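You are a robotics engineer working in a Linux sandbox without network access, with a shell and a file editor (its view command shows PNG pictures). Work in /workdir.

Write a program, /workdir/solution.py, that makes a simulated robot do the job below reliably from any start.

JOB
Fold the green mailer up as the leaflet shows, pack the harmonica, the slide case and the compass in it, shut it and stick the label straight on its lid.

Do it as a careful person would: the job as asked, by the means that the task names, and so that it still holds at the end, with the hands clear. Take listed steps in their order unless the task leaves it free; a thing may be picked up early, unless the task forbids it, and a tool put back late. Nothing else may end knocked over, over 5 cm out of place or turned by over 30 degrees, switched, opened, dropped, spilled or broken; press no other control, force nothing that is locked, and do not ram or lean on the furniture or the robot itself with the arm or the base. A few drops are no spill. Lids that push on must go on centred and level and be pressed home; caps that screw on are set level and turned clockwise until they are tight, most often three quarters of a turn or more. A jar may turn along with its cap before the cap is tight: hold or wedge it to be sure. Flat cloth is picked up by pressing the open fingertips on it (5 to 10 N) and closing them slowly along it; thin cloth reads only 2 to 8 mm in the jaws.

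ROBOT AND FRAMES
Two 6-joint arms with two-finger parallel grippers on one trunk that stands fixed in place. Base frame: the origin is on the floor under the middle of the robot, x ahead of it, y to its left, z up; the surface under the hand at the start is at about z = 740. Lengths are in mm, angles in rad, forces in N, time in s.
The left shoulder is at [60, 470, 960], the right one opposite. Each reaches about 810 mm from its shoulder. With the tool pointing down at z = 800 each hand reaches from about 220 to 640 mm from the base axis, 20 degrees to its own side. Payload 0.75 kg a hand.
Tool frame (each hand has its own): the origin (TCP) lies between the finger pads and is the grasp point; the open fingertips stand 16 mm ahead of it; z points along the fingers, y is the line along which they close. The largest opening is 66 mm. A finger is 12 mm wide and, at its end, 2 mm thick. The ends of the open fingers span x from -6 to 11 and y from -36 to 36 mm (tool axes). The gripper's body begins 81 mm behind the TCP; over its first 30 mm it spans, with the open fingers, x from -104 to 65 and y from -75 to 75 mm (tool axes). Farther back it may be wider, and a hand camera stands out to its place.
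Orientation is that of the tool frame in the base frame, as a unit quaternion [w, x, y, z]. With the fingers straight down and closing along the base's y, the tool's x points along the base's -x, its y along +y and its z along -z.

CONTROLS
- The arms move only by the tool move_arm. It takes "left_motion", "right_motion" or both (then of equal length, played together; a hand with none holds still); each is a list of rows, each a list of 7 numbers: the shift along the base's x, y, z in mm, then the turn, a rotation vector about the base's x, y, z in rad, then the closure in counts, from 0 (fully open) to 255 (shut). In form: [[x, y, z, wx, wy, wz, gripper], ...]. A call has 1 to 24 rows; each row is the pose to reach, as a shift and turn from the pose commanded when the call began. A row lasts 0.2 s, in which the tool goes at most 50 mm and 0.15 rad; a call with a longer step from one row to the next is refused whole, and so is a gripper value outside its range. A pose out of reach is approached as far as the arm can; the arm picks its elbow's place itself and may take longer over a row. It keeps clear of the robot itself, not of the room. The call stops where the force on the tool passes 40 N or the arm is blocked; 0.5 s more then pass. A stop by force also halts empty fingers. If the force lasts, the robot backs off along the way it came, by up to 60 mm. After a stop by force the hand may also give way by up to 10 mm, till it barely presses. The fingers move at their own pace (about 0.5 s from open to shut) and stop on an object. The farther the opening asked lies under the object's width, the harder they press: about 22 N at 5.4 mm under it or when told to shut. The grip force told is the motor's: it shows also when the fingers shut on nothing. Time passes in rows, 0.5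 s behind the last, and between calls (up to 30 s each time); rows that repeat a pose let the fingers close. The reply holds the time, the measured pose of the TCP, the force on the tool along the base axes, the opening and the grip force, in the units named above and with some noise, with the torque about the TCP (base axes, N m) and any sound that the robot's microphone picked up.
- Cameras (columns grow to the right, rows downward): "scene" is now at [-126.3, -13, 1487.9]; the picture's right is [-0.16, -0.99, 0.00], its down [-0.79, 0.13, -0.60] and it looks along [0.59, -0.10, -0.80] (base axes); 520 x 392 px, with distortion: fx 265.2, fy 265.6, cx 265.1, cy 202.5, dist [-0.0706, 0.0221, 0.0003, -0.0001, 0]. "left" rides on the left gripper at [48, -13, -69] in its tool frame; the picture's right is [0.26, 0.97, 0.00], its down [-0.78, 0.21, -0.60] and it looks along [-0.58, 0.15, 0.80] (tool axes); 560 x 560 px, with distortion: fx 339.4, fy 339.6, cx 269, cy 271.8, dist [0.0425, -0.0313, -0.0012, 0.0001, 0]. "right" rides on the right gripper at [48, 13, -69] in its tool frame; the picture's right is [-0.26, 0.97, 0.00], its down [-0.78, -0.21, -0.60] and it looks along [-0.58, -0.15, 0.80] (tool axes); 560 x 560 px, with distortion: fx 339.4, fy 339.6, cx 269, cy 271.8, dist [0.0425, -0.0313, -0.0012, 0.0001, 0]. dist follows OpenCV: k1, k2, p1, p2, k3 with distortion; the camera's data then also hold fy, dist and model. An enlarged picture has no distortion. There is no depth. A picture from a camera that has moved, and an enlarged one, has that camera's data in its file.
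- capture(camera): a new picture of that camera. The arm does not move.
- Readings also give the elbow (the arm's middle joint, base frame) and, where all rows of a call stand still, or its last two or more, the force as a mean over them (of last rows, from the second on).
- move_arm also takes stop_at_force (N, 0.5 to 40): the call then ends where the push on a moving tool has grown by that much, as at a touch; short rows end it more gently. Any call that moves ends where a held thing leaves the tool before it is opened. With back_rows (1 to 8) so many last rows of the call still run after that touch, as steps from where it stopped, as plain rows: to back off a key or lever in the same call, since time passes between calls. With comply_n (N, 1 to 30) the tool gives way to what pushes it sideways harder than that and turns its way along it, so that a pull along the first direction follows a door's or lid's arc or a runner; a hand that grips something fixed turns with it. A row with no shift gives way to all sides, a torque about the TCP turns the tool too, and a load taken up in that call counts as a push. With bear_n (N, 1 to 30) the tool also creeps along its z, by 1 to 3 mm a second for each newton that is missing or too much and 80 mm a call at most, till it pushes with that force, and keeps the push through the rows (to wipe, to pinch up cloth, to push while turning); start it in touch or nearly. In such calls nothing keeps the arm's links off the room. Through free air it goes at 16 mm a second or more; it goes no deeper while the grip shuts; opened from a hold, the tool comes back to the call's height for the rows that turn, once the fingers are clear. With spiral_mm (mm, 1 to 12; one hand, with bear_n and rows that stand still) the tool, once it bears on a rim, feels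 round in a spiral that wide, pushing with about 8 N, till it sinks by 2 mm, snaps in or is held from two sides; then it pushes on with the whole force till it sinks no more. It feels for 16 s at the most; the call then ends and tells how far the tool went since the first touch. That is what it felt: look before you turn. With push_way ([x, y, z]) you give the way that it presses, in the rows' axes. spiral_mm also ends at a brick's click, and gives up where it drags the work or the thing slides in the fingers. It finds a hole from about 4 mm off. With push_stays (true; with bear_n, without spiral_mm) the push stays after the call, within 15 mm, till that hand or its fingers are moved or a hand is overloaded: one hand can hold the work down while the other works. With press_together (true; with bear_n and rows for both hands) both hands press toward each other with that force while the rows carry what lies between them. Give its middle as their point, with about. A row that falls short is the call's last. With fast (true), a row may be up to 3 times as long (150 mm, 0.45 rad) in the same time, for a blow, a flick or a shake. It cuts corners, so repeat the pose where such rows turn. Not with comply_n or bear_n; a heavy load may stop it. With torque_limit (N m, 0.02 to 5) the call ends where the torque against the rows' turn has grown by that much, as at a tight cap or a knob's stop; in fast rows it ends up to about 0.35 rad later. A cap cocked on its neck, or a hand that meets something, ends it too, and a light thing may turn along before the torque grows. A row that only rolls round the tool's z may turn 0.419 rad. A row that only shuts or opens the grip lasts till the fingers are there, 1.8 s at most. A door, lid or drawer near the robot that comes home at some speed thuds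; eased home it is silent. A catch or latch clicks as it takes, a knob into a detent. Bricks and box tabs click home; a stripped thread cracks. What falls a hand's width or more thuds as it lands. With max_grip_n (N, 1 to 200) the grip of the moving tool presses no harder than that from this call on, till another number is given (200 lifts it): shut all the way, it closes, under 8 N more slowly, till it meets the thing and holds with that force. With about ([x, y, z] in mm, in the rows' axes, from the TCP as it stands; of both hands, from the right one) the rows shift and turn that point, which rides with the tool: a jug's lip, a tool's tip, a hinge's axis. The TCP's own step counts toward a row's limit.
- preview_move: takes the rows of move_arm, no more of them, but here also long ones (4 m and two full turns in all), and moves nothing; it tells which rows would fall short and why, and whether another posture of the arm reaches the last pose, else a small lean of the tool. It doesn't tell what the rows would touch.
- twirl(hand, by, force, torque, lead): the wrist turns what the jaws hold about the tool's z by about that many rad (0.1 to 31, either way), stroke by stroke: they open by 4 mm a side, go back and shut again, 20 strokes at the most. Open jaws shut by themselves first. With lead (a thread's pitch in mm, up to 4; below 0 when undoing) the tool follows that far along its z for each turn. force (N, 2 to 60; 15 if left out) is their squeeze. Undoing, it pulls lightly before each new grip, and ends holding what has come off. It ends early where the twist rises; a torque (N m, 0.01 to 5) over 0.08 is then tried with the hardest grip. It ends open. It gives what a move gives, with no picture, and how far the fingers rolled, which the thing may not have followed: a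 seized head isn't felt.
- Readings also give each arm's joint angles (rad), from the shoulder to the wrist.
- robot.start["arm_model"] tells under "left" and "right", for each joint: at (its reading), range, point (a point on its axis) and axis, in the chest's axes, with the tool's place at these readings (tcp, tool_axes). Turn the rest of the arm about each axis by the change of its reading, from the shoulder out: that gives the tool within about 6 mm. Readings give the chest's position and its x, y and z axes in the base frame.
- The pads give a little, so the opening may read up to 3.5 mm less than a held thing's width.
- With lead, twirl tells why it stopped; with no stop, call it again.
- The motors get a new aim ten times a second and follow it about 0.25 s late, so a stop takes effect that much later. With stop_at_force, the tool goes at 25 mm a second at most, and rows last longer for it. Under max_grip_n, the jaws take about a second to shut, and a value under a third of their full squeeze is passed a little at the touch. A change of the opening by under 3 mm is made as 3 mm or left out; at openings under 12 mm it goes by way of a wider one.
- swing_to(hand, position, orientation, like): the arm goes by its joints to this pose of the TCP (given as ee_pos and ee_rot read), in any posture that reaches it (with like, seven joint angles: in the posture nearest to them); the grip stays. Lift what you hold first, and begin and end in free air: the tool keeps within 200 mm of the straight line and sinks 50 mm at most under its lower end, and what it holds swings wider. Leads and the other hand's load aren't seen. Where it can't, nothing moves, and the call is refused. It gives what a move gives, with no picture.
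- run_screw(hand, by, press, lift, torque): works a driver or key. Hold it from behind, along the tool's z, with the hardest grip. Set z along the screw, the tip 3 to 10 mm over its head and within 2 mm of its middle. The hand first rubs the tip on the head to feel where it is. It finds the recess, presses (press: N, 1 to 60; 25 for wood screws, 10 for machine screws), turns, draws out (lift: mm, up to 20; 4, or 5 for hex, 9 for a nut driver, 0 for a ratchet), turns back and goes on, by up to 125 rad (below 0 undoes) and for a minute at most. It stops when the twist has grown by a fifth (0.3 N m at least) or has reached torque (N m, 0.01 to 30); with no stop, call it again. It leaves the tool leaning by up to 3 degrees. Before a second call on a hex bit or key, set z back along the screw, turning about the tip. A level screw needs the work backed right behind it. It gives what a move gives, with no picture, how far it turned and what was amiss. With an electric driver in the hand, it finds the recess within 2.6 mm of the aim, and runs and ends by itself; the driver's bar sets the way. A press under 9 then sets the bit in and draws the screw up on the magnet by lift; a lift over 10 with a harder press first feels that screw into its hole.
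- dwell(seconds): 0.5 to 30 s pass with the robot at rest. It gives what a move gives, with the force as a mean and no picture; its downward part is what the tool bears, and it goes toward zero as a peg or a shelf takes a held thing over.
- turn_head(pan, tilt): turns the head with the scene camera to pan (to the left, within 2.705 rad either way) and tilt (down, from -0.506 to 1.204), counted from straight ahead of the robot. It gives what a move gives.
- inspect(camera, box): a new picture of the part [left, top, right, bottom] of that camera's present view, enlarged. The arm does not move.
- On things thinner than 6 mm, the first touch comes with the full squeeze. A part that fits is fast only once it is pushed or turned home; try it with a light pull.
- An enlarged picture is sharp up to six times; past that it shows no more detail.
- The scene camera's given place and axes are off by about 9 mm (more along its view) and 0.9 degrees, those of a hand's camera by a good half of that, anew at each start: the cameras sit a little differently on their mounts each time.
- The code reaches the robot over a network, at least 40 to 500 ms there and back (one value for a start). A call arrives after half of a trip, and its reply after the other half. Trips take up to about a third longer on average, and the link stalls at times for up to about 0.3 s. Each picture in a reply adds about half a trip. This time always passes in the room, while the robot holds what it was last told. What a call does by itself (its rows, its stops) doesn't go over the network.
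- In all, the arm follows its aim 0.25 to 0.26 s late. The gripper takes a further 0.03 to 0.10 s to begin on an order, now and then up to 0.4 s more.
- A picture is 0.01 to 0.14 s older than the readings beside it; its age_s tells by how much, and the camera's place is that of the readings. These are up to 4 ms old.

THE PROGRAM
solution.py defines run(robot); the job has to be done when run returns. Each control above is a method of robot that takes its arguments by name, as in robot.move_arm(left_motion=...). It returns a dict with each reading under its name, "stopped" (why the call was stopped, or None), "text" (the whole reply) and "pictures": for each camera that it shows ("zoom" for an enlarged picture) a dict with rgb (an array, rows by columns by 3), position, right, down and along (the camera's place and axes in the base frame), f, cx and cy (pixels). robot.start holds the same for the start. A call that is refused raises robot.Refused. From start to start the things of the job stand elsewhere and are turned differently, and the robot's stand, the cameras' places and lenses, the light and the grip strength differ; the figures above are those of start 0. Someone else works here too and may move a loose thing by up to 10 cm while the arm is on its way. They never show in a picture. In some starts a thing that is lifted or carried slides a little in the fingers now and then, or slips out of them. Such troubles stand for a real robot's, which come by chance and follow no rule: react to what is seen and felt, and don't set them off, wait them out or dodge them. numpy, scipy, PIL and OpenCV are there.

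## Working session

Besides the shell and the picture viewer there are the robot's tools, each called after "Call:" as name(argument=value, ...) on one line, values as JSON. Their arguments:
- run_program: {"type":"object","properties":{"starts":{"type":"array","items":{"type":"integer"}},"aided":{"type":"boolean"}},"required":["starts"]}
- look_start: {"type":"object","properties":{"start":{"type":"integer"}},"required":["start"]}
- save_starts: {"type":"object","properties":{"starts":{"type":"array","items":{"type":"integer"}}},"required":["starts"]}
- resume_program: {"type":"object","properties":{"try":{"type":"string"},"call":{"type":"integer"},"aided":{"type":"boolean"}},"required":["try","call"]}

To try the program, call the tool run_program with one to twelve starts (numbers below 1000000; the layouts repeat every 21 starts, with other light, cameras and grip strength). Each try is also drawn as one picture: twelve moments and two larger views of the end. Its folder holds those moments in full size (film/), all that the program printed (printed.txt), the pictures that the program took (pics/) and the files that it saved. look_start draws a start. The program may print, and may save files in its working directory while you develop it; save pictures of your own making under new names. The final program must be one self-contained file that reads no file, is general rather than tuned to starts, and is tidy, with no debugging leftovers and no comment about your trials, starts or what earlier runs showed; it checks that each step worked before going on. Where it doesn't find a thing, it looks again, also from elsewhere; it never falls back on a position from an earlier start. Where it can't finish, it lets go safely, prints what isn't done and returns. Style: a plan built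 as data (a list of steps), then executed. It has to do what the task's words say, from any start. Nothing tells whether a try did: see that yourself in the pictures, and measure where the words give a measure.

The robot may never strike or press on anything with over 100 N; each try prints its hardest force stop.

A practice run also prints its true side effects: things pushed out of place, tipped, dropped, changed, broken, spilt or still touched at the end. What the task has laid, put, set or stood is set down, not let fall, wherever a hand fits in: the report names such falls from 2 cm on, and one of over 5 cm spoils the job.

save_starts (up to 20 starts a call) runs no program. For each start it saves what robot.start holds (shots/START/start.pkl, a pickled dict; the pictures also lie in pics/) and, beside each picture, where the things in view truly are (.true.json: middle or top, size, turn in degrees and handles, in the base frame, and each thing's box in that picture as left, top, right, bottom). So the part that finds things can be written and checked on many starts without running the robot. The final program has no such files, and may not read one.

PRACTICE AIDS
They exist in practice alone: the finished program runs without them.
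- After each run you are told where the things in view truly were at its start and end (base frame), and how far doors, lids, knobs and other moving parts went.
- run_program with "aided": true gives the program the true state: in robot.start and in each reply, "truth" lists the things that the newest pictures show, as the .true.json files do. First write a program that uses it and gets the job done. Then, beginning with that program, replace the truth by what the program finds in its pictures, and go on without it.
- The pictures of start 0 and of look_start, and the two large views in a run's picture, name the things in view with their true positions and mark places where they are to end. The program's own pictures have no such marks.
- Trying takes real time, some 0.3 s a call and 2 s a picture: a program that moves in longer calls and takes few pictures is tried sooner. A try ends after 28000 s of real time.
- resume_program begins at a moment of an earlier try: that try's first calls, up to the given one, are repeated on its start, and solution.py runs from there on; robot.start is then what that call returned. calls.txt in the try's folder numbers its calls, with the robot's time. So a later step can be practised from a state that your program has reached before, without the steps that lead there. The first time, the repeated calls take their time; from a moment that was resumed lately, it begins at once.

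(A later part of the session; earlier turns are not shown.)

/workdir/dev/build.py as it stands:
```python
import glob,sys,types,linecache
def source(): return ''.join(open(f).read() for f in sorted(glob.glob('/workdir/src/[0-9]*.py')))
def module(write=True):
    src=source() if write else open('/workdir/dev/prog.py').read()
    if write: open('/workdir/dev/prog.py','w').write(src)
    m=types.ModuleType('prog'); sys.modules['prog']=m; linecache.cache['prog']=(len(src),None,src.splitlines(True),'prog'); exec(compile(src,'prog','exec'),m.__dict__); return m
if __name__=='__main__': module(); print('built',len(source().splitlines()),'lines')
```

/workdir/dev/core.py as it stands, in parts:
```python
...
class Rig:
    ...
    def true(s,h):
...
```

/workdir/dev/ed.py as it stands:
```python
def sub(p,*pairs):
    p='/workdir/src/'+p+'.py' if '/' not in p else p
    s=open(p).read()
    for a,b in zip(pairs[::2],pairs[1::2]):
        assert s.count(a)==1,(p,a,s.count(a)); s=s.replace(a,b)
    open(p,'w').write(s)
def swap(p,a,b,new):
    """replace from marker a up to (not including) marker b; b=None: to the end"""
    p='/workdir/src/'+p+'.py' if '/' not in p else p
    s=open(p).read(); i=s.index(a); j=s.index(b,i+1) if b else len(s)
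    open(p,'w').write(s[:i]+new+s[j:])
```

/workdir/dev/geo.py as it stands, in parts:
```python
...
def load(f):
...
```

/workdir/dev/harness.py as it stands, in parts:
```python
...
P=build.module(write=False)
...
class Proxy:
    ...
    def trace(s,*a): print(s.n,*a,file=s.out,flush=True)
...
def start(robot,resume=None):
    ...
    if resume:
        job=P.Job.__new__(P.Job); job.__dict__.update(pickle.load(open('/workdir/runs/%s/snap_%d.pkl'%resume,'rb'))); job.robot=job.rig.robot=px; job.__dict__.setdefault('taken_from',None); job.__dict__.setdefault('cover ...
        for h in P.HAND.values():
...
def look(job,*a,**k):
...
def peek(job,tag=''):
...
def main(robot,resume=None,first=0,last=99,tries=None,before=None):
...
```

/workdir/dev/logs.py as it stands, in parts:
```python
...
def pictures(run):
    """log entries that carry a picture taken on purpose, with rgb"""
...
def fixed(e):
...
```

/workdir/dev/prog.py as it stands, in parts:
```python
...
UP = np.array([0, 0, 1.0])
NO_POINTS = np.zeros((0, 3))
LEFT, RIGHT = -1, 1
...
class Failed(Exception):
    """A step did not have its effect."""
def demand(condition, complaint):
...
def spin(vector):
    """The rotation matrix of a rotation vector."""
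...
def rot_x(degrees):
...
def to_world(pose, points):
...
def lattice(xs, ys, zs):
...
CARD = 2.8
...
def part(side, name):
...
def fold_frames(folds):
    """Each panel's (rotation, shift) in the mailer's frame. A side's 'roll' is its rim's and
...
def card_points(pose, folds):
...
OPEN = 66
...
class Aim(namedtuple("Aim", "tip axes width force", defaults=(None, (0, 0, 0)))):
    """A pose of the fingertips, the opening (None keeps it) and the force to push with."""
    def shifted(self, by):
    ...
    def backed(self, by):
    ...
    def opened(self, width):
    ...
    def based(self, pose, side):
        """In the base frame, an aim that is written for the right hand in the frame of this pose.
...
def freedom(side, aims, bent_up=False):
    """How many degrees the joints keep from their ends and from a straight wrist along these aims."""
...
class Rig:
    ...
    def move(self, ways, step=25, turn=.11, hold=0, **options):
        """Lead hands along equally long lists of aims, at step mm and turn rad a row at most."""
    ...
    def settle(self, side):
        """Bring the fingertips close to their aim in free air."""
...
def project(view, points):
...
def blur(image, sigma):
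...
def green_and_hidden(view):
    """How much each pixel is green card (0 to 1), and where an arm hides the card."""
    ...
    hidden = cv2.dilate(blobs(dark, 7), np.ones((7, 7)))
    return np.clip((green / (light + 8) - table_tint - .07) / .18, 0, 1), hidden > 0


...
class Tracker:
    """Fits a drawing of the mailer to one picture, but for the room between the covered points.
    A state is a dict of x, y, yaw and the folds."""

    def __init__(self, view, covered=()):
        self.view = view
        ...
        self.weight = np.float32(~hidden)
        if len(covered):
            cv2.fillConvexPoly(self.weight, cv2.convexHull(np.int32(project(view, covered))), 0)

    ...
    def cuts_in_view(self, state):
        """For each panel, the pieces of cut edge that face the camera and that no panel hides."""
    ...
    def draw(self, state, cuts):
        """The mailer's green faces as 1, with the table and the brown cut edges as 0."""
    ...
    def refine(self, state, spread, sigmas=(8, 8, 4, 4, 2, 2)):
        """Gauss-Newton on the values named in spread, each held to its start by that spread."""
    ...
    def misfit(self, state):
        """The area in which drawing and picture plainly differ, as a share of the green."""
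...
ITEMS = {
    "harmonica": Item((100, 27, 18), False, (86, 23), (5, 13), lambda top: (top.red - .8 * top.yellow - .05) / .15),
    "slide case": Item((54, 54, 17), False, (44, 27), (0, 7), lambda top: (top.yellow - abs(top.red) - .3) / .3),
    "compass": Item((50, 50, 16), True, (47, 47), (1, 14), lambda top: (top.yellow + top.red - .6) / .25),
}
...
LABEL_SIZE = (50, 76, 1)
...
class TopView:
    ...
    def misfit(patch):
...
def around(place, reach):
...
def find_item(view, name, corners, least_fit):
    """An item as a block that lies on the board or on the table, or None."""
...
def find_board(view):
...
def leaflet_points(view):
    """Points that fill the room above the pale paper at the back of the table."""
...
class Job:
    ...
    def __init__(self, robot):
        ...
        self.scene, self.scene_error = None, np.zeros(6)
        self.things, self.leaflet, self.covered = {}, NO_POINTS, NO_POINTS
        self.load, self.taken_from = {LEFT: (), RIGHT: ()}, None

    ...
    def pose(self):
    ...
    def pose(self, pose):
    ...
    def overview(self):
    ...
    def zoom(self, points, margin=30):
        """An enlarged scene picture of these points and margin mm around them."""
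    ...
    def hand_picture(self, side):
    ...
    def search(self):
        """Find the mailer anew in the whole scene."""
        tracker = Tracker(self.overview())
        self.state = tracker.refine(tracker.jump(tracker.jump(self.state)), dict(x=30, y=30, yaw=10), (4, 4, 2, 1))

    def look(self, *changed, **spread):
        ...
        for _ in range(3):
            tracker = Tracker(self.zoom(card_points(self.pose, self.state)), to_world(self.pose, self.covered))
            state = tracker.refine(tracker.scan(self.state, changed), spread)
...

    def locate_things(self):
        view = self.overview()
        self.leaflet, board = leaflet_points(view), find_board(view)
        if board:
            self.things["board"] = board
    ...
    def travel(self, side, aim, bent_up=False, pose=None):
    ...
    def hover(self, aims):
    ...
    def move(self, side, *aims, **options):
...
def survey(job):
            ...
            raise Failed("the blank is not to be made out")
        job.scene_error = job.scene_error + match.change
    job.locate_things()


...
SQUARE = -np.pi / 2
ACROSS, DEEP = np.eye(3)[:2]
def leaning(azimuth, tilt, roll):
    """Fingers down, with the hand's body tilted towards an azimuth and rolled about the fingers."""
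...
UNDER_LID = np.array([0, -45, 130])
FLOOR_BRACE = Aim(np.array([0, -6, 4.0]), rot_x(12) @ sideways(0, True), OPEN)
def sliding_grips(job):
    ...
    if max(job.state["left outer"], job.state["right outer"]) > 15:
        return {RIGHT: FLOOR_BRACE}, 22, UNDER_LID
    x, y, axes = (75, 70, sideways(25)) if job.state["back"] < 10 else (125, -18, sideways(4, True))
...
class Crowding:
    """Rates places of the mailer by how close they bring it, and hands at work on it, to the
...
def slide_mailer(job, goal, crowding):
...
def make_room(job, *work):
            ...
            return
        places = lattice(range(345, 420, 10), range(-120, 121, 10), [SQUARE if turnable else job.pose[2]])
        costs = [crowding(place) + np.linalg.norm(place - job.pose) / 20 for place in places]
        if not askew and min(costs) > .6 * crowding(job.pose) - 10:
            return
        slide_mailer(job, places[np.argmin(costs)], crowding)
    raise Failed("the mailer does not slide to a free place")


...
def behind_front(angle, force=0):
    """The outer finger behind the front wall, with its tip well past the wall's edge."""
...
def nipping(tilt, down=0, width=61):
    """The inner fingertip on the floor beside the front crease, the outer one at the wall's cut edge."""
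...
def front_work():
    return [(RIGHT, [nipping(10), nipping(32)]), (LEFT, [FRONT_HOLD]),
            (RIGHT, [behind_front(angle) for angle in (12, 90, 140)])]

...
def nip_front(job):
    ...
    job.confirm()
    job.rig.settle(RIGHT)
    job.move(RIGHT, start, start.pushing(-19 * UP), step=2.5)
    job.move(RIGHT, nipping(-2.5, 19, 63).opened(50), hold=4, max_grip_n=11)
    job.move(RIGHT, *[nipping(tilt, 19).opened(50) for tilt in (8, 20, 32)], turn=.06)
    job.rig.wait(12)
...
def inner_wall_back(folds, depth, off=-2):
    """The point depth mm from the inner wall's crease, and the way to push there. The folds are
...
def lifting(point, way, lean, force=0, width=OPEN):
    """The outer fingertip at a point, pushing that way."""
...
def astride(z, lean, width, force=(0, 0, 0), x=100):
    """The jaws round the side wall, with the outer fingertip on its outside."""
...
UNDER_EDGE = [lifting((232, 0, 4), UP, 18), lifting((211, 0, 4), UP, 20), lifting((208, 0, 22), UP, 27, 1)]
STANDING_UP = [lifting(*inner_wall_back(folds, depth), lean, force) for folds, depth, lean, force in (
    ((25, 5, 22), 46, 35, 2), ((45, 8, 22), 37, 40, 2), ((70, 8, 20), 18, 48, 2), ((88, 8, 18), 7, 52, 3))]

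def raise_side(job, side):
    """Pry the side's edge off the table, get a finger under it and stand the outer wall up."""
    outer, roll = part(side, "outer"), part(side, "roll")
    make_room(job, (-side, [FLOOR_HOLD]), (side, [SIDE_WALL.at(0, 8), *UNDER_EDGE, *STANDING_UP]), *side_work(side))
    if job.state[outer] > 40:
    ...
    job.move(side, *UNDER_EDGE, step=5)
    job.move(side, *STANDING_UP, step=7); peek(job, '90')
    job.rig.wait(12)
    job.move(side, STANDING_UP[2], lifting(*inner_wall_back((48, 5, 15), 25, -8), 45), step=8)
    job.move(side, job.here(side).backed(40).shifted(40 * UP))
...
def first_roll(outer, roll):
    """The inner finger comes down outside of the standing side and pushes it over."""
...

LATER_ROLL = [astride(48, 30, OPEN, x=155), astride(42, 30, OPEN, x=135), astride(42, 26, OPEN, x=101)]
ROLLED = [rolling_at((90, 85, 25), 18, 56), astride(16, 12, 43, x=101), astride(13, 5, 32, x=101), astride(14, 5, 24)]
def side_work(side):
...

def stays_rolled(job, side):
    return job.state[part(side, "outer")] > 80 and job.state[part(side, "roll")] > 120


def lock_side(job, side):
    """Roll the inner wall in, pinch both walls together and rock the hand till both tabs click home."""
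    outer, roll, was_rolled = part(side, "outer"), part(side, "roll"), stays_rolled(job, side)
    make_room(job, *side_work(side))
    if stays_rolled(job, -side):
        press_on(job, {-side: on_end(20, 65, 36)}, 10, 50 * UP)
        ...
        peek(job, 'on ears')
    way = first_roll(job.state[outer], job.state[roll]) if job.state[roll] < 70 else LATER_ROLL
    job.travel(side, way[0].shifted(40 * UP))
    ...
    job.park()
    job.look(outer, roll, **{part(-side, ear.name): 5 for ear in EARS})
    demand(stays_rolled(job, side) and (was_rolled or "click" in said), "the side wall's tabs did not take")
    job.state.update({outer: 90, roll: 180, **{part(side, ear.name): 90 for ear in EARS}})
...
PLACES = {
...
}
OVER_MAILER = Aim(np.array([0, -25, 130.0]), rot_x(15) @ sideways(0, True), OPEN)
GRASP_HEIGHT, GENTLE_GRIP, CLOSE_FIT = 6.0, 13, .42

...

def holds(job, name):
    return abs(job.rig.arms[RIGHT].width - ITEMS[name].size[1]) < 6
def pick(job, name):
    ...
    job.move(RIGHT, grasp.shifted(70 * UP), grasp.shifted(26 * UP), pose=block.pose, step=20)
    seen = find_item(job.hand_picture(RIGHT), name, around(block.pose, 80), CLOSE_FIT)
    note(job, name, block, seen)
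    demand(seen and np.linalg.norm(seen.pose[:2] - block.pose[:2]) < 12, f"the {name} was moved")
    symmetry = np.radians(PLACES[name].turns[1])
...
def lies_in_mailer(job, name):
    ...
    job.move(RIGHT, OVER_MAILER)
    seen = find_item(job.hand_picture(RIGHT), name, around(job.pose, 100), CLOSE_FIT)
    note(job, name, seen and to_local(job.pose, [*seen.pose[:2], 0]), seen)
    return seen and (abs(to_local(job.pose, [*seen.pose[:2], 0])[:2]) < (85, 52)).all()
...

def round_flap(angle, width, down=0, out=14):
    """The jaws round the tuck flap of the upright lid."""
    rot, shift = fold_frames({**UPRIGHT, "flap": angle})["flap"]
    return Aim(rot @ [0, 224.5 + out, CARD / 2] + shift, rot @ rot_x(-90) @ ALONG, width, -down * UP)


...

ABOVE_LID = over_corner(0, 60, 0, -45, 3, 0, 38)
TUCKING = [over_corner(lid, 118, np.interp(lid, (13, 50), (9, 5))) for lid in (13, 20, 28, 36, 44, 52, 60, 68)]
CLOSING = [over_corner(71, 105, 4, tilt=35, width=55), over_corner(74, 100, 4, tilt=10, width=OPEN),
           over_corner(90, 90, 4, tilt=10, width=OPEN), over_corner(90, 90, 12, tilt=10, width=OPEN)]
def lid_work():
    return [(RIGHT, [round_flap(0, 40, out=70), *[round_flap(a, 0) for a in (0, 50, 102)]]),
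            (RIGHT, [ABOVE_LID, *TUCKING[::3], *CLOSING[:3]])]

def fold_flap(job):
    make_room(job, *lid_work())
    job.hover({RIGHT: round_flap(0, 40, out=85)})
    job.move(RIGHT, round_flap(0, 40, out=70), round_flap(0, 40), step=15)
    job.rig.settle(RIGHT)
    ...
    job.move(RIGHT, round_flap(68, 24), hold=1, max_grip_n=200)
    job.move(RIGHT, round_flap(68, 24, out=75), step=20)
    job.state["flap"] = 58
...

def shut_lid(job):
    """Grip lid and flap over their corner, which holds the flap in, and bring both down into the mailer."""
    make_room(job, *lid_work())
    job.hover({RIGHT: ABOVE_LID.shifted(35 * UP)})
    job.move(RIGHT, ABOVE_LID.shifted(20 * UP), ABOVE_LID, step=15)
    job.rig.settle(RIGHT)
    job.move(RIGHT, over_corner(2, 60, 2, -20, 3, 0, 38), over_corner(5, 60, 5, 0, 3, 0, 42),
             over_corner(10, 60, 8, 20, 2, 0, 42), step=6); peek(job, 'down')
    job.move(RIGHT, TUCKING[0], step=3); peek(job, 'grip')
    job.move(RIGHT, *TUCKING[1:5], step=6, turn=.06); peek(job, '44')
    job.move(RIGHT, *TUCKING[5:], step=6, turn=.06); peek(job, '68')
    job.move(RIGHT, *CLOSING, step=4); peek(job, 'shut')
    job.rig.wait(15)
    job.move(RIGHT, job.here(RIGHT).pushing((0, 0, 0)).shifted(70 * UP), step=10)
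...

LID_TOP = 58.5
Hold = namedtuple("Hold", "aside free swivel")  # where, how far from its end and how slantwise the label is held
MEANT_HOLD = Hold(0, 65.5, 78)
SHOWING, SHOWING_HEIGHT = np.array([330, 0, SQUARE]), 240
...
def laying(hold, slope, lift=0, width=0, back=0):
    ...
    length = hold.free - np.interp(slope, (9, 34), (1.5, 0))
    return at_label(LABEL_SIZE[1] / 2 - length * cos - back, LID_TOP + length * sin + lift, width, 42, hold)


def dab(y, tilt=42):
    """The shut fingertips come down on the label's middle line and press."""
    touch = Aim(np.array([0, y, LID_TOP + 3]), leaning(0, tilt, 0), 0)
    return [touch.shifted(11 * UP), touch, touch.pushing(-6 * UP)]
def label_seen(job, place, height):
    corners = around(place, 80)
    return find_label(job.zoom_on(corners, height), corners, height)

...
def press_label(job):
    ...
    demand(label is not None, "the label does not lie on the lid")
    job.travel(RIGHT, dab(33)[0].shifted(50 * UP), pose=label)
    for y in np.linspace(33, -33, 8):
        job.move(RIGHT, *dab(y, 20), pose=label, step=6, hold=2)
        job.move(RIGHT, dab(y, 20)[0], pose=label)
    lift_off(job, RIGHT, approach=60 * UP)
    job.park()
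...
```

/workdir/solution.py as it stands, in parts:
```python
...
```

```bash
cd /workdir; python3 - <<'E'
import glob,cv2,numpy as np
F=sorted(glob.glob('runs/099_start11/pics/*zoom.png')); I=[cv2.imread(f) for f in F]; print([i.shape for i in I])
a=cv2.resize(I[0],None,fx=2,fy=2,interpolation=cv2.INTER_CUBIC); b=np.hstack(I[1:]); w=max(a.shape[1],b.shape[1])
cv2.imwrite('pics/a.png',np.vstack([np.pad(o,((0,0),(0,w-o.shape[1]),(0,0))) for o in (a,b)]))
E
```

```text
[(392, 520, 3), (392, 520, 3), (392, 520, 3)]
```

View /workdir/pics/a.png

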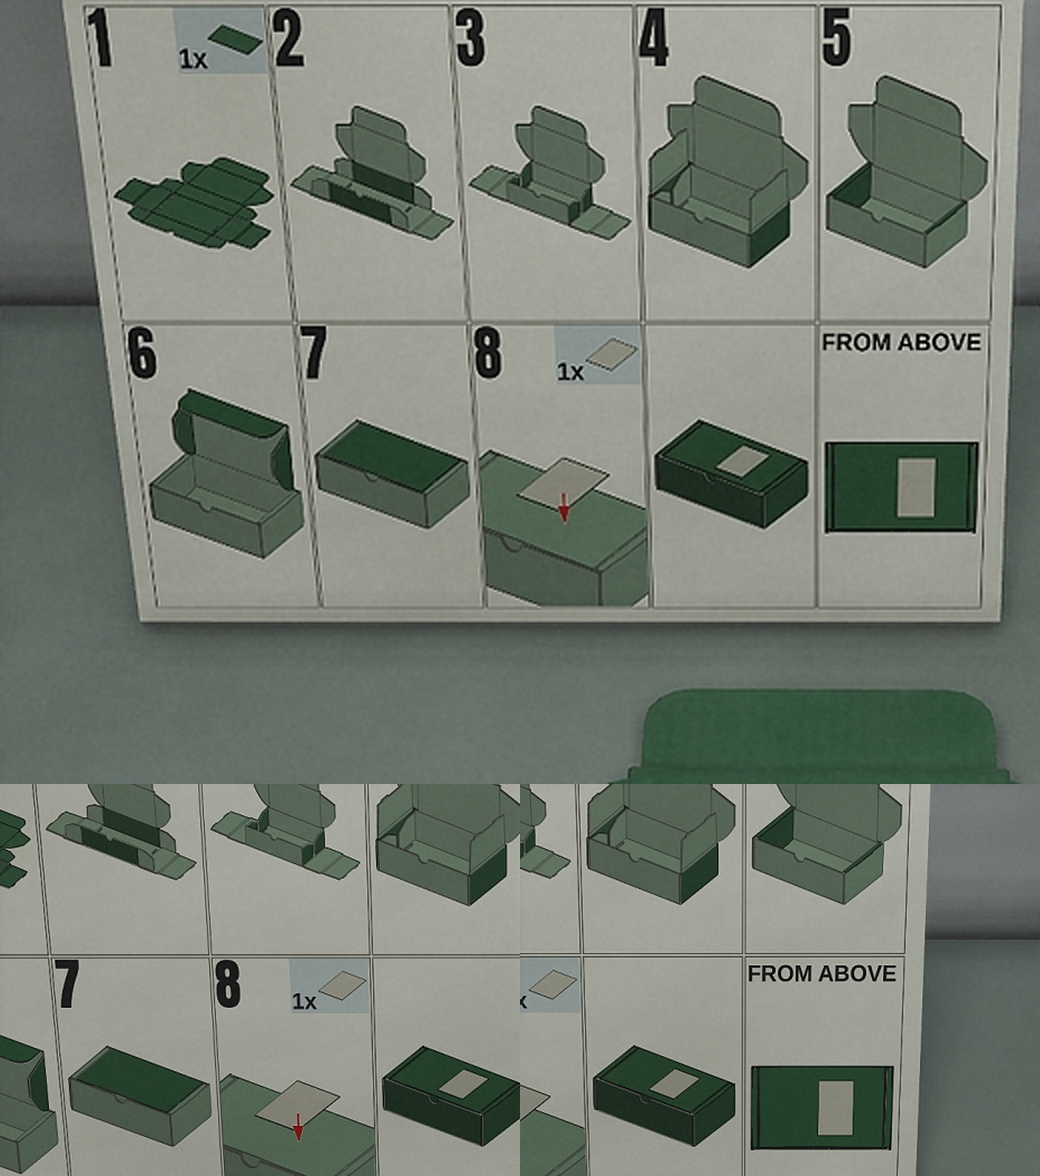

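```bash
cd /workdir; python3 - <<'E'
import sys; sys.path.insert(0,'/workdir/dev')
from logs import *
import json
print({t['name'] for f in glob.glob('shots/*/pics/*scene.true.json') for t in json.load(open(f)) if 'mailer' not in t['name']} if glob.glob('shots/*/pics/*scene.true.json') else 'no shots')
out=[]
for s in (0,1,2,4,5,6):
    best=None
    for e in pictures('098_start%d'%s):
        if e['kind']!='zoom' or e['kw'].get('camera')!='scene': continue
        rgb=e['view']['rgb'].astype(float); g=(rgb[...,1]-(rgb[...,0]+rgb[...,2])/2)/(rgb.mean(-1)+8)
        m=np.uint8((g>.3)|(rgb.mean(-1)<35))
        C,H=cv2.findContours(m,cv2.RETR_CCOMP,cv2.CHAIN_APPROX_NONE)
        for c,h in zip(C,H[0] if H is not None else []):
            if h[3]<0: continue
            a,b=cv2.contourArea(c),cv2.contourArea(C[h[3]])
            if a>60 and .12<a/b<.2 and b/cv2.contourArea(cv2.convexHull(C[h[3]]))>.95 and a/np.prod(cv2.boundingRect(c)[2:])>.7 and (best is None or b>best[0]): best=(b,e,cv2.boundingRect(C[h[3]]),cv2.boundingRect(c))
    if best:
        b,e,(x,y,w,h),(x2,y2,w2,h2)=best; print(s,e['n'],w,'offset',(x2+w2/2-x-w/2)/w*200,(y2+h2/2-y-h/2)/h*118,'size',w2/w*200,h2/h*118)
E
```

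```text
Traceback (most recent call last):
  File "<stdin>", line 4, in <module>
TypeError: string indices must be integers, not 'str'
```

```bash
cd /workdir; grep -oh '"[^"]*goal[^"]*"' -r shots/*/pics/*.true.json | sort | uniq -c | head; python3 - <<'E'
import sys; sys.path.insert(0,'/workdir/dev')
from logs import *
for s in (0,1,2,4,5,6):
    best=None
    for e in pictures('098_start%d'%s):
        if e['kind']!='zoom' or e['kw'].get('camera')!='scene': continue
        rgb=e['view']['rgb'].astype(float); g=(rgb[...,1]-(rgb[...,0]+rgb[...,2])/2)/(rgb.mean(-1)+8)
        m=np.uint8((g>.3)|(rgb.mean(-1)<35))
        C,H=cv2.findContours(m,cv2.RETR_CCOMP,cv2.CHAIN_APPROX_NONE)
        for c,h in zip(C,H[0] if H is not None else []):
            if h[3]<0: continue
            a,b=cv2.contourArea(c),cv2.contourArea(C[h[3]]); R=cv2.boundingRect(C[h[3]])
            if a>60 and .13<a/b<.21 and b/cv2.contourArea(cv2.convexHull(C[h[3]]))>.95 and a/np.prod(cv2.boundingRect(c)[2:])>.7 and R[2]<130 and R[1]>1 and (best is None or b>best[0]): best=(b,e,R,cv2.boundingRect(c))
    if best:
        b,e,(x,y,w,h),(x2,y2,w2,h2)=best; print(s,e['n'],w,'offset %.0f %.0f size %.0f %.0f'%((x2+w2/2-x-w/2)/w*200,(y2+h2/2-y-h/2)/h*118,w2/w*200,h2/h*118))
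E
```

```text
5 658 83 offset 18 3 size 58 83
```

```bash
cd /workdir; cat > /tmp/c.py <<'E'
import sys,pickle; sys.path.insert(0,'/workdir/dev')
from harness import *
job=P.Job.__new__(P.Job); job.__dict__.update(pickle.load(open('/workdir/runs/096_start11/snap_458.pkl','rb')))
job.things={}; 
def show(tag,work):
    C=P.Crowding(job,work); print(tag)
    for x in (350,370,390,410,430):
        print(' ',x,' '.join('%5d'%min(9999,C(np.array([x,y,-np.pi/2]))) for y in range(-140,21,20)))
def rf(angle,width,sw,out=14):
    a=P.round_flap(angle,width,out=14); ax=P.spin(a.axes[:,1]*np.radians(sw))@a.axes
    return a._replace(axes=ax).backed(out-14)
for sw in (0,25,-25,40,-40):
    w=[rf(0,40,sw,85),*[rf(a,0,sw) for a in (0,50,102)]]
    if w[0].axes[0,2]<=1e-6: show('flap %d'%sw,[(1,w)])
show('lid',P.lid_work()[1:])
for a in [P.ABOVE_LID,*P.TUCKING,*P.CLOSING]: print(a.tip,a.axes[:,2]*10,round(a.width))
E
python3 /tmp/c.py
```

```text
flap 0
  350  3712  3712  3712  3712  3727  9999  9999  9999  9999
  370  1675  1675  1675  1681  9999  9999  9999  9999  9999
  390   437   437   443   871  9999  9999  9999  9999  9999
  410     0    12   528  9999  9999  9999  9999  9999  9999
  430    33  9999  9999  9999  9999  9999  9999  9999  9999
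flap -25
  350  1589  1589  1589  1589  1589  1589  1589  1589  1589
  370   395   395   395   395   395   395   395   395   395
  390     0     0     0     0     0     0     0     0     0
  410     0     0     0     0     0     0     0     0    17
  430     5     1     0     0     0     0     0    37  9999
flap -40
  350    53    53    53    53    53  1803  2585    53    53
  370     0     0     0     0     0  1212  1957  3001     0
  390     0     0     0     0     0     0  1374  2433    10
  410     0     0     0     0     0     3   953  1790    29
  430     0     0     0     0     1    10    24  1015    59
lid
  350   120   120   120   120   120   120   214  9999  9999
  370     0     0     0     0     0    33  9999  9999  9999
  390     0     0     0     0    14  9999  9999  9999  9999
  410     0     0     0     9  9999  9999  9999  9999  9999
  430     0     0    13  9999  9999  9999  9999  9999  9999
[  0.   41.9 214.4] [  0.   0. -10.] 38
[  0.   21.7 145.4] [  0.   0. -10.] 33
[  0.   11.6 140.5] [ 0.   1.3 -9.9] 33
[  0.    0.8 133.5] [ 0.   2.6 -9.6] 33
[  0.   -8.9 125. ] [ 0.   3.9 -9.2] 33
[  0.  -17.3 115.3] [ 0.   5.2 -8.6] 33
[  0.  -24.3 104.5] [ 0.   6.3 -7.7] 33
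[  0.  -29.7  92.8] [ 0.   7.3 -6.8] 33
[  0.  -33.5  80.5] [ 0.   8.2 -5.7] 33
[  0.  -48.3  73.9] [ 0.   5.7 -8.2] 55
[  0.  -59.7  79.6] [ 0.   1.7 -9.8] 66
[  0.  -63.5  55.6] [ 0.   1.7 -9.8] 66
[  0.  -63.5  55.6] [ 0.   1.7 -9.8] 66
```

```bash
cd /workdir
python3 - <<'E'
import sys; sys.path.insert(0,'/workdir/dev')
from ed import *
sub('30_vision','''    return np.clip((green / (light + 8) - table_tint - .07) / .18, 0, 1), hidden > 0
''','''    level = np.clip((green / (light + 8) - table_tint - .07) / .18, 0, 1)
    return level * (rgb[..., 0] < rgb[..., 1]), hidden > 0


def green_backdrop(view):
    """Points behind the work that look green in a view, as the leaflet's drawings do."""
    points = lattice([660], range(-400, 400, 3), range(745, 1100, 3))
    return points[map_coordinates(green_and_hidden(view)[0], project(view, points).T[::-1], order=1) > .15]
''','''    """Fits a drawing of the mailer to one picture, but for the room between the covered points.
    A state is a dict of x, y, yaw and the folds."""

    def __init__(self, view, covered=()):''','''    """Fits a drawing of the mailer to one picture, but for the backdrop and the room between the
    covered points. A state is a dict of x, y, yaw and the folds."""

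    def __init__(self, view, backdrop, covered=()):''','''        if len(covered):
''','''        for x, y in np.int32(project(view, backdrop)).tolist():
            cv2.circle(self.weight, (x, y), int(view["f"] / 250), 0, -1)
        if len(covered):
''')
sub('50_job','''        self.things, self.leaflet, self.covered = {}, NO_POINTS, NO_POINTS
''','''        self.things = {}
        self.leaflet = self.backdrop = self.covered = NO_POINTS
''','Tracker(self.overview())','Tracker(self.overview(), self.backdrop)',
'''Tracker(self.zoom(card_points(self.pose, self.state)), to_world(self.pose, self.covered))''',
'''Tracker(self.zoom(card_points(self.pose, self.state)), self.backdrop,
                              to_world(self.pose, self.covered))''',
'''        self.leaflet, board = leaflet_points(view), find_board(view)
''','''        self.leaflet, self.backdrop, board = leaflet_points(view), green_backdrop(view), find_board(view)
''')
sub('55_survey','''        job.scene_error = job.scene_error + match.change
    job.locate_things()
''','''        job.scene_error = job.scene_error + match.change
    job.locate_things(); note(job, job.zoom(job.backdrop, 10) and 'leaflet')
''')
sub('60_handling','return {RIGHT: FLOOR_BRACE}, 22, UNDER_LID','return {RIGHT: FLOOR_BRACE}, 14, UNDER_LID',
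'''        places = lattice(range(345, 420, 10), range(-120, 121, 10), [SQUARE if turnable else job.pose[2]])
        costs = [crowding(place) + np.linalg.norm(place - job.pose) / 20 for place in places]
        if not askew and min(costs) > .6 * crowding(job.pose) - 10:
            return
        slide_mailer(job, places[np.argmin(costs)], crowding)
    raise Failed("the mailer does not slide to a free place")
''','''        xs = range(345, 430, 10)
        places = lattice(xs, range(-130, 131, 10), [SQUARE if turnable else job.pose[2]])
        costs = np.array([crowding(place) for place in places])
        if not askew and min(costs) > .6 * crowding(job.pose) - 15:
            return
        nearby = cv2.blur(np.minimum(costs, 200).reshape(len(xs), -1), (3, 3), borderType=cv2.BORDER_REPLICATE).ravel()
        costs += nearby / 2 + np.linalg.norm(places - job.pose, axis=1) / 20
        slide_mailer(job, places[costs.argmin()], crowding)
    raise Failed("the mailer does not slide to a free place")
''')
sub('65_walls','''            (RIGHT, [behind_front(angle) for angle in (12, 90, 140)])]''','''            (RIGHT, [behind_front(9).shifted(-12 * DEEP), behind_front(90), behind_front(140)])]''',
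'''*[nipping(tilt, 19).opened(50) for tilt in (8, 20, 32)], turn''','''*[nipping(*stage).opened(50) for stage in ((8, 19), (20, 17), (32, 15))], turn''')
sub('70_sides','''

def raise_side(job, side):
    """Pry the side's edge off the table, get a finger under it and stand the outer wall up."""''','''
CREASING = [lifting(*inner_wall_back((90, rim, 20), depth), 52, force, width)
            for rim, depth, force, width in ((20, 8, 9, OPEN), (48, 10, 11, 56))]


def raise_side(job, side):
    """Pry the side's edge off the table, get a finger under it and stand the outer wall up. A push
    close to the rim then folds the rim's crease, so that it yields before the inner wall's does."""''',
'''    job.move(side, *STANDING_UP, step=7); peek(job, '90')
''','''    job.move(side, *STANDING_UP, step=7); peek(job, '90')
    job.move(side, *CREASING, step=2); peek(job, 'creased')
''','''*UNDER_EDGE, *STANDING_UP]), *side_work(side))''','''*UNDER_EDGE, *STANDING_UP, *CREASING]),
              *side_work(side))''',
'''LATER_ROLL = [astride(48, 30, OPEN, x=155), astride(42, 30, OPEN, x=135), astride(42, 26, OPEN, x=101)]''',
'''LATER_ROLL = [astride(54, 20, OPEN, x=155), astride(50, 20, OPEN, x=135), astride(46, 20, OPEN, x=101)]''',
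'''def stays_rolled(job, side):
    return job.state[part(side, "outer")] > 80 and job.state[part(side, "roll")] > 120
''','''def stays_up(job, side):
    return job.state[part(side, "outer")] > 80
''','was_rolled = part(side, "outer"), part(side, "roll"), stays_rolled(job, side)','was_up = part(side, "outer"), part(side, "roll"), stays_up(job, side)',
'    if stays_rolled(job, -side):','    if stays_up(job, -side):',
'''    way = first_roll(job.state[outer], job.state[roll]) if job.state[roll] < 70 else LATER_ROLL''','''    way = LATER_ROLL if was_up or job.state[roll] > 70 else first_roll(job.state[outer], job.state[roll])''',
'''    job.look(outer, roll, **{part(-side''','''    job.look(outer, **{part(-side''',
'''stays_rolled(job, side) and (was_rolled or''','''stays_up(job, side) and (was_up or''')
sub('75_packing','GRASP_HEIGHT, GENTLE_GRIP, CLOSE_FIT = 6.0, 13, .42','''GRASP_HEIGHT, GENTLE_GRIP = 6.0, 13
CLOSE_FIT, EXPECTED_FIT = .42, .22  # how well a hand camera's view has to fit: anywhere, and where the item should be''',
'''def holds(job, name):''','''def seen_at(view, name, place, tolerance):
    seen = find_item(view, name, around(place, max(ITEMS[name].size) / 2 + 25), EXPECTED_FIT)
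    return seen if seen and np.linalg.norm(seen.pose[:2] - place[:2]) < tolerance else None


def holds(job, name):''',
'''    seen = find_item(job.hand_picture(RIGHT), name, around(block.pose, 80), CLOSE_FIT)
''','''    seen = seen_at(job.hand_picture(RIGHT), name, block.pose, 12)
''','''demand(seen and np.linalg.norm(seen.pose[:2] - block.pose[:2]) < 12, f"the''','''demand(seen, f"the''',
'''    seen = find_item(job.hand_picture(RIGHT), name, around(job.pose, 100), CLOSE_FIT)
''','''    view = job.hand_picture(RIGHT)
    seen = (seen_at(view, name, to_world(job.pose, PLACES[name].tip), 20)
            or find_item(view, name, around(job.pose, 100), CLOSE_FIT))
''','''    job.rig.settle(RIGHT)
    job.move(RIGHT, laid, step=5)
''','''    job.rig.settle(RIGHT)
    demand(holds(job, name), f"the {name} slipped out")
    job.move(RIGHT, laid, step=5)
''')
sub('80_lid','''def round_flap(angle, width, down=0, out=14):
    """The jaws round the tuck flap of the upright lid."""
    rot, shift = fold_frames({**UPRIGHT, "flap": angle})["flap"]
    return Aim(rot @ [0, 224.5 + out, CARD / 2] + shift, rot @ rot_x(-90) @ ALONG, width, -down * UP)
''','''def round_flap(angle, width, down=0):
    """The jaws round the tuck flap of the upright lid."""
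    rot, shift = fold_frames({**UPRIGHT, "flap": angle})["flap"]
    return Aim(rot @ [0, 239.5, CARD / 2] + shift, rot @ rot_x(-90) @ leaning(0, 28, 0), width, -down * UP)
''','[round_flap(0, 40, out=70), *[','[round_flap(0, 40).backed(80), *[',
'job.hover({RIGHT: round_flap(0, 40, out=85)})','job.hover({RIGHT: round_flap(0, 40).backed(80)})',
'job.move(RIGHT, round_flap(0, 40, out=70), round_flap','job.move(RIGHT, round_flap(0, 40).backed(62), round_flap',
'round_flap(68, 24, out=75)','round_flap(68, 24).backed(70)',
'''    job.hover({RIGHT: ABOVE_LID.shifted(35 * UP)})
    job.move(RIGHT, ABOVE_LID.shifted(20 * UP), ABOVE_LID, step=15)
    job.rig.settle(RIGHT)
    job.move(RIGHT, over_corner(2, 60, 2, -20, 3, 0, 38), over_corner(5, 60, 5, 0, 3, 0, 42),
             over_corner(10, 60, 8, 20, 2, 0, 42), step=6); peek(job, 'down')
    job.move(RIGHT, TUCKING[0], step=3); peek(job, 'grip')
    job.move(RIGHT, *TUCKING[1:5], step=6, turn=.06); peek(job, '44')
    job.move(RIGHT, *TUCKING[5:], step=6, turn=.06); peek(job, '68')
    job.move(RIGHT, *CLOSING, step=4); peek(job, 'shut')
''','''    if job.state["lid"] < 62:
        tuck_flap(job, min(job.state["lid"], 46))
    else:
        job.hover({RIGHT: CLOSING[1].shifted(50 * UP)})
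    job.move(RIGHT, *CLOSING[1:], step=4); peek(job, 'shut')
''','''def shut_lid(job):
    """Grip lid and flap over their corner, which holds the flap in, and bring both down into the mailer."""
''','''def tuck_flap(job, lid):
    """Grip lid and flap over their corner, which holds the flap in, and bring both down into the mailer."""
    above, *way = onto_corner(lid)
    job.hover({RIGHT: above.backed(35)})
    job.move(RIGHT, above.backed(20), above, step=15)
    job.rig.settle(RIGHT)
    job.move(RIGHT, *way, step=6); peek(job, 'down')
    job.move(RIGHT, tucking(lid + 13), step=3); peek(job, 'grip')
    job.move(RIGHT, *map(tucking, np.linspace(lid + 13, 68, 8)), step=6, turn=.06); peek(job, '68')
    job.move(RIGHT, CLOSING[0], step=4)


def shut_lid(job):
''','''ABOVE_LID = over_corner(0, 60, 0, -45, 3, 0, 38)
TUCKING = [over_corner(lid, 118, np.interp(lid, (13, 50), (9, 5))) for lid in (13, 20, 28, 36, 44, 52, 60, 68)]
''','''def onto_corner(lid):
    return [over_corner(lid + more, 60, down, back, gap, lid, width) for more, down, back, gap, width in (
        (0, 0, -45, 3, 38), (2, 2, -20, 3, 38), (5, 5, 0, 3, 42), (10, 8, 20, 2, 42))]


def tucking(lid):
    return over_corner(lid, 118, np.interp(lid, (13, 50), (9, 5)))


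''','[ABOVE_LID, *TUCKING[::3], *CLOSING[:3]]','[onto_corner(0)[0].backed(35), *map(tucking, (13, 36, 68)), *CLOSING[:3]]')
sub('85_label','LID_TOP = 58.5\n','LID_TOP = 58.5\nLABEL_PLACE = 18 * ACROSS  # right of the lid\'s middle, as the leaflet shows\n',
'''    return at_label(LABEL_SIZE[1] / 2 - length * cos - back, LID_TOP + length * sin + lift, width, 42, hold)''',
'''    aim = at_label(LABEL_SIZE[1] / 2 - length * cos - back, LID_TOP + length * sin + lift, width, 42, hold)
    return aim.shifted(LEFT * LABEL_PLACE)''',
'''def dab(y, tilt=42):''','''def dab(y, tilt=42, middle=LABEL_PLACE):''','Aim(np.array([0, y, LID_TOP + 3]), leaning','Aim(middle + [0, y, LID_TOP + 3], leaning',
'''    job.travel(RIGHT, dab(33)[0].shifted(50 * UP), pose=label)
    for y in np.linspace(33, -33, 8):
        job.move(RIGHT, *dab(y, 20), pose=label, step=6, hold=2)
        job.move(RIGHT, dab(y, 20)[0], pose=label)
''','''    dabs = [dab(y, 20, np.zeros(3)) for y in np.linspace(33, -33, 8)]
    job.travel(RIGHT, dabs[0][0].shifted(50 * UP), pose=label)
    for aims in dabs:
        job.move(RIGHT, *aims, pose=label, step=6, hold=2)
        job.move(RIGHT, aims[0], pose=label)
''','''    corners = around(place, 80)
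''','''    corners = around(place, 90)
''')
sub('/workdir/dev/harness.py',"job.__dict__.setdefault('covered',P.NO_POINTS)","job.__dict__.setdefault('covered',P.NO_POINTS); job.__dict__.setdefault('backdrop',P.NO_POINTS)")
E
python3 dev/build.py; cat > /tmp/v.py <<'E'
import sys; sys.path.insert(0,'/workdir/dev')
from logs import *
out=[]
for run,ns in (('098_start4',(495,)),('098_start5',(604,))):
    E=pictures(run); B=P.green_backdrop(fixed([e for e in E if 'locate_things' in e['where'] and e['kind']=='scene'][-1])); print(len(B))
    for e in E:
        if e['n'] in ns:
            v=fixed(e); T=P.Tracker(v,B); st=e['state']; st2=T.refine(st,dict(x=10,y=10,yaw=5,front=3,back=3))
            print(run,e['n'],T.misfit(st),T.misfit(st2),[round(st2[k]-st[k],1) for k in P.POSE+('back',)],st2['back'])
            d=T.draw(st2,T.cuts_in_view(st2))
            out.append(np.hstack([v['rgb'][...,::-1],np.uint8(np.dstack([255*(1-T.weight),255*T.green,255*d]))])[:200])
cv2.imwrite('pics/a.png',np.vstack(out))
a=P.round_flap(0,40); print(a, P.round_flap(102,0))
for y in (-60,0,30,60): print([int(P.freedom(s,[a.based(np.array([370,y*s,-np.pi/2+t]),s) for a in w])) for s in (1,-1) for t in (-.08,.08) for w in (P.LATER_ROLL,P.first_roll(50,30)+P.ROLLED)])
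E
python3 /tmp/v.py | sed 's/np.float..//g'
```

```text
built 1966 lines
2554
098_start4 495 0.040520873687749315 0.0 [(-0.0), (0.4), (0.8), (5.8)] 88.6946019279933
2925
098_start5 604 0.0 0.0 [(0.7), (0.0), (0.2), (0.6)] 88.55552392181876
Aim(tip=array([  0. ,  56.5, 184.4]), axes=array([[ 0.9,  0. , -0.5],
       [ 0. , -1. ,  0. ],
       [-0.5,  0. , -0.9]]), width=40, force=array([0., 0., 0.])) Aim(tip=array([  0. ,  41.8, 166.3]), axes=array([[ 0.9,  0. , -0.5],
       [ 0.5,  0.2,  0.9],
       [ 0.1, -1. ,  0.2]]), width=0, force=array([0., 0., 0.]))
[17, 18, 1, 7, 1, 7, 17, 18]
[20, 23, 16, 20, 16, 20, 20, 23]
[23, 26, 22, 25, 22, 25, 23, 26]
[25, 25, 28, 25, 28, 25, 25, 25]
```

View /workdir/pics/a.png

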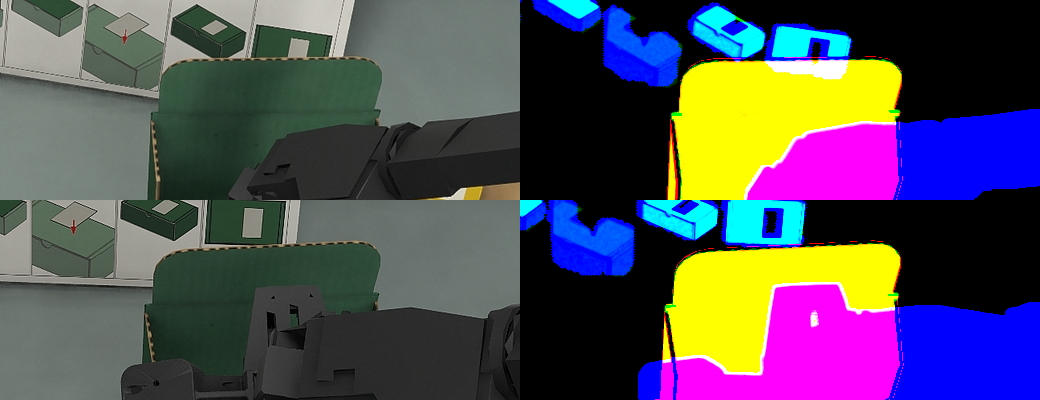

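```bash
cd /workdir; cat > solution.py <<'E'
import sys; sys.path.insert(0,'/workdir/dev')
from harness import *
def run(robot): main(robot)
E
cat > dev/rolls.py <<'E'
import sys,re
for r in sys.argv[1:]:
    o=r; step=-1
    for l in open('/workdir/runs/%s/trace.txt'%r):
        m=re.search(r'SNAP (\d+)',l)
        if m:
            step=int(m[1])
            if step in(6,8): o+='\n '
        if step in(6,7,8,9):
            s='r' if step<8 else 'l'
            if 'PEEK' in l:
                d=dict(re.findall(r'(\w+)=(-?\d+)',l)); t=l.split()[2]
                if t=='on': o+=' F%s B%s'%(d.get('F'),d.get('B'))
                elif t not in('stroke','back'): o+=' %s:%s/%s/%s'%(t,d.get(s+'o','?'),d.get(s+'t','?'),d.get(s+'i','?'))
            elif 'click' in l: o+=' CLICK%d'%l.count('click')
    print(o)
E
```

```text
(no output)
```

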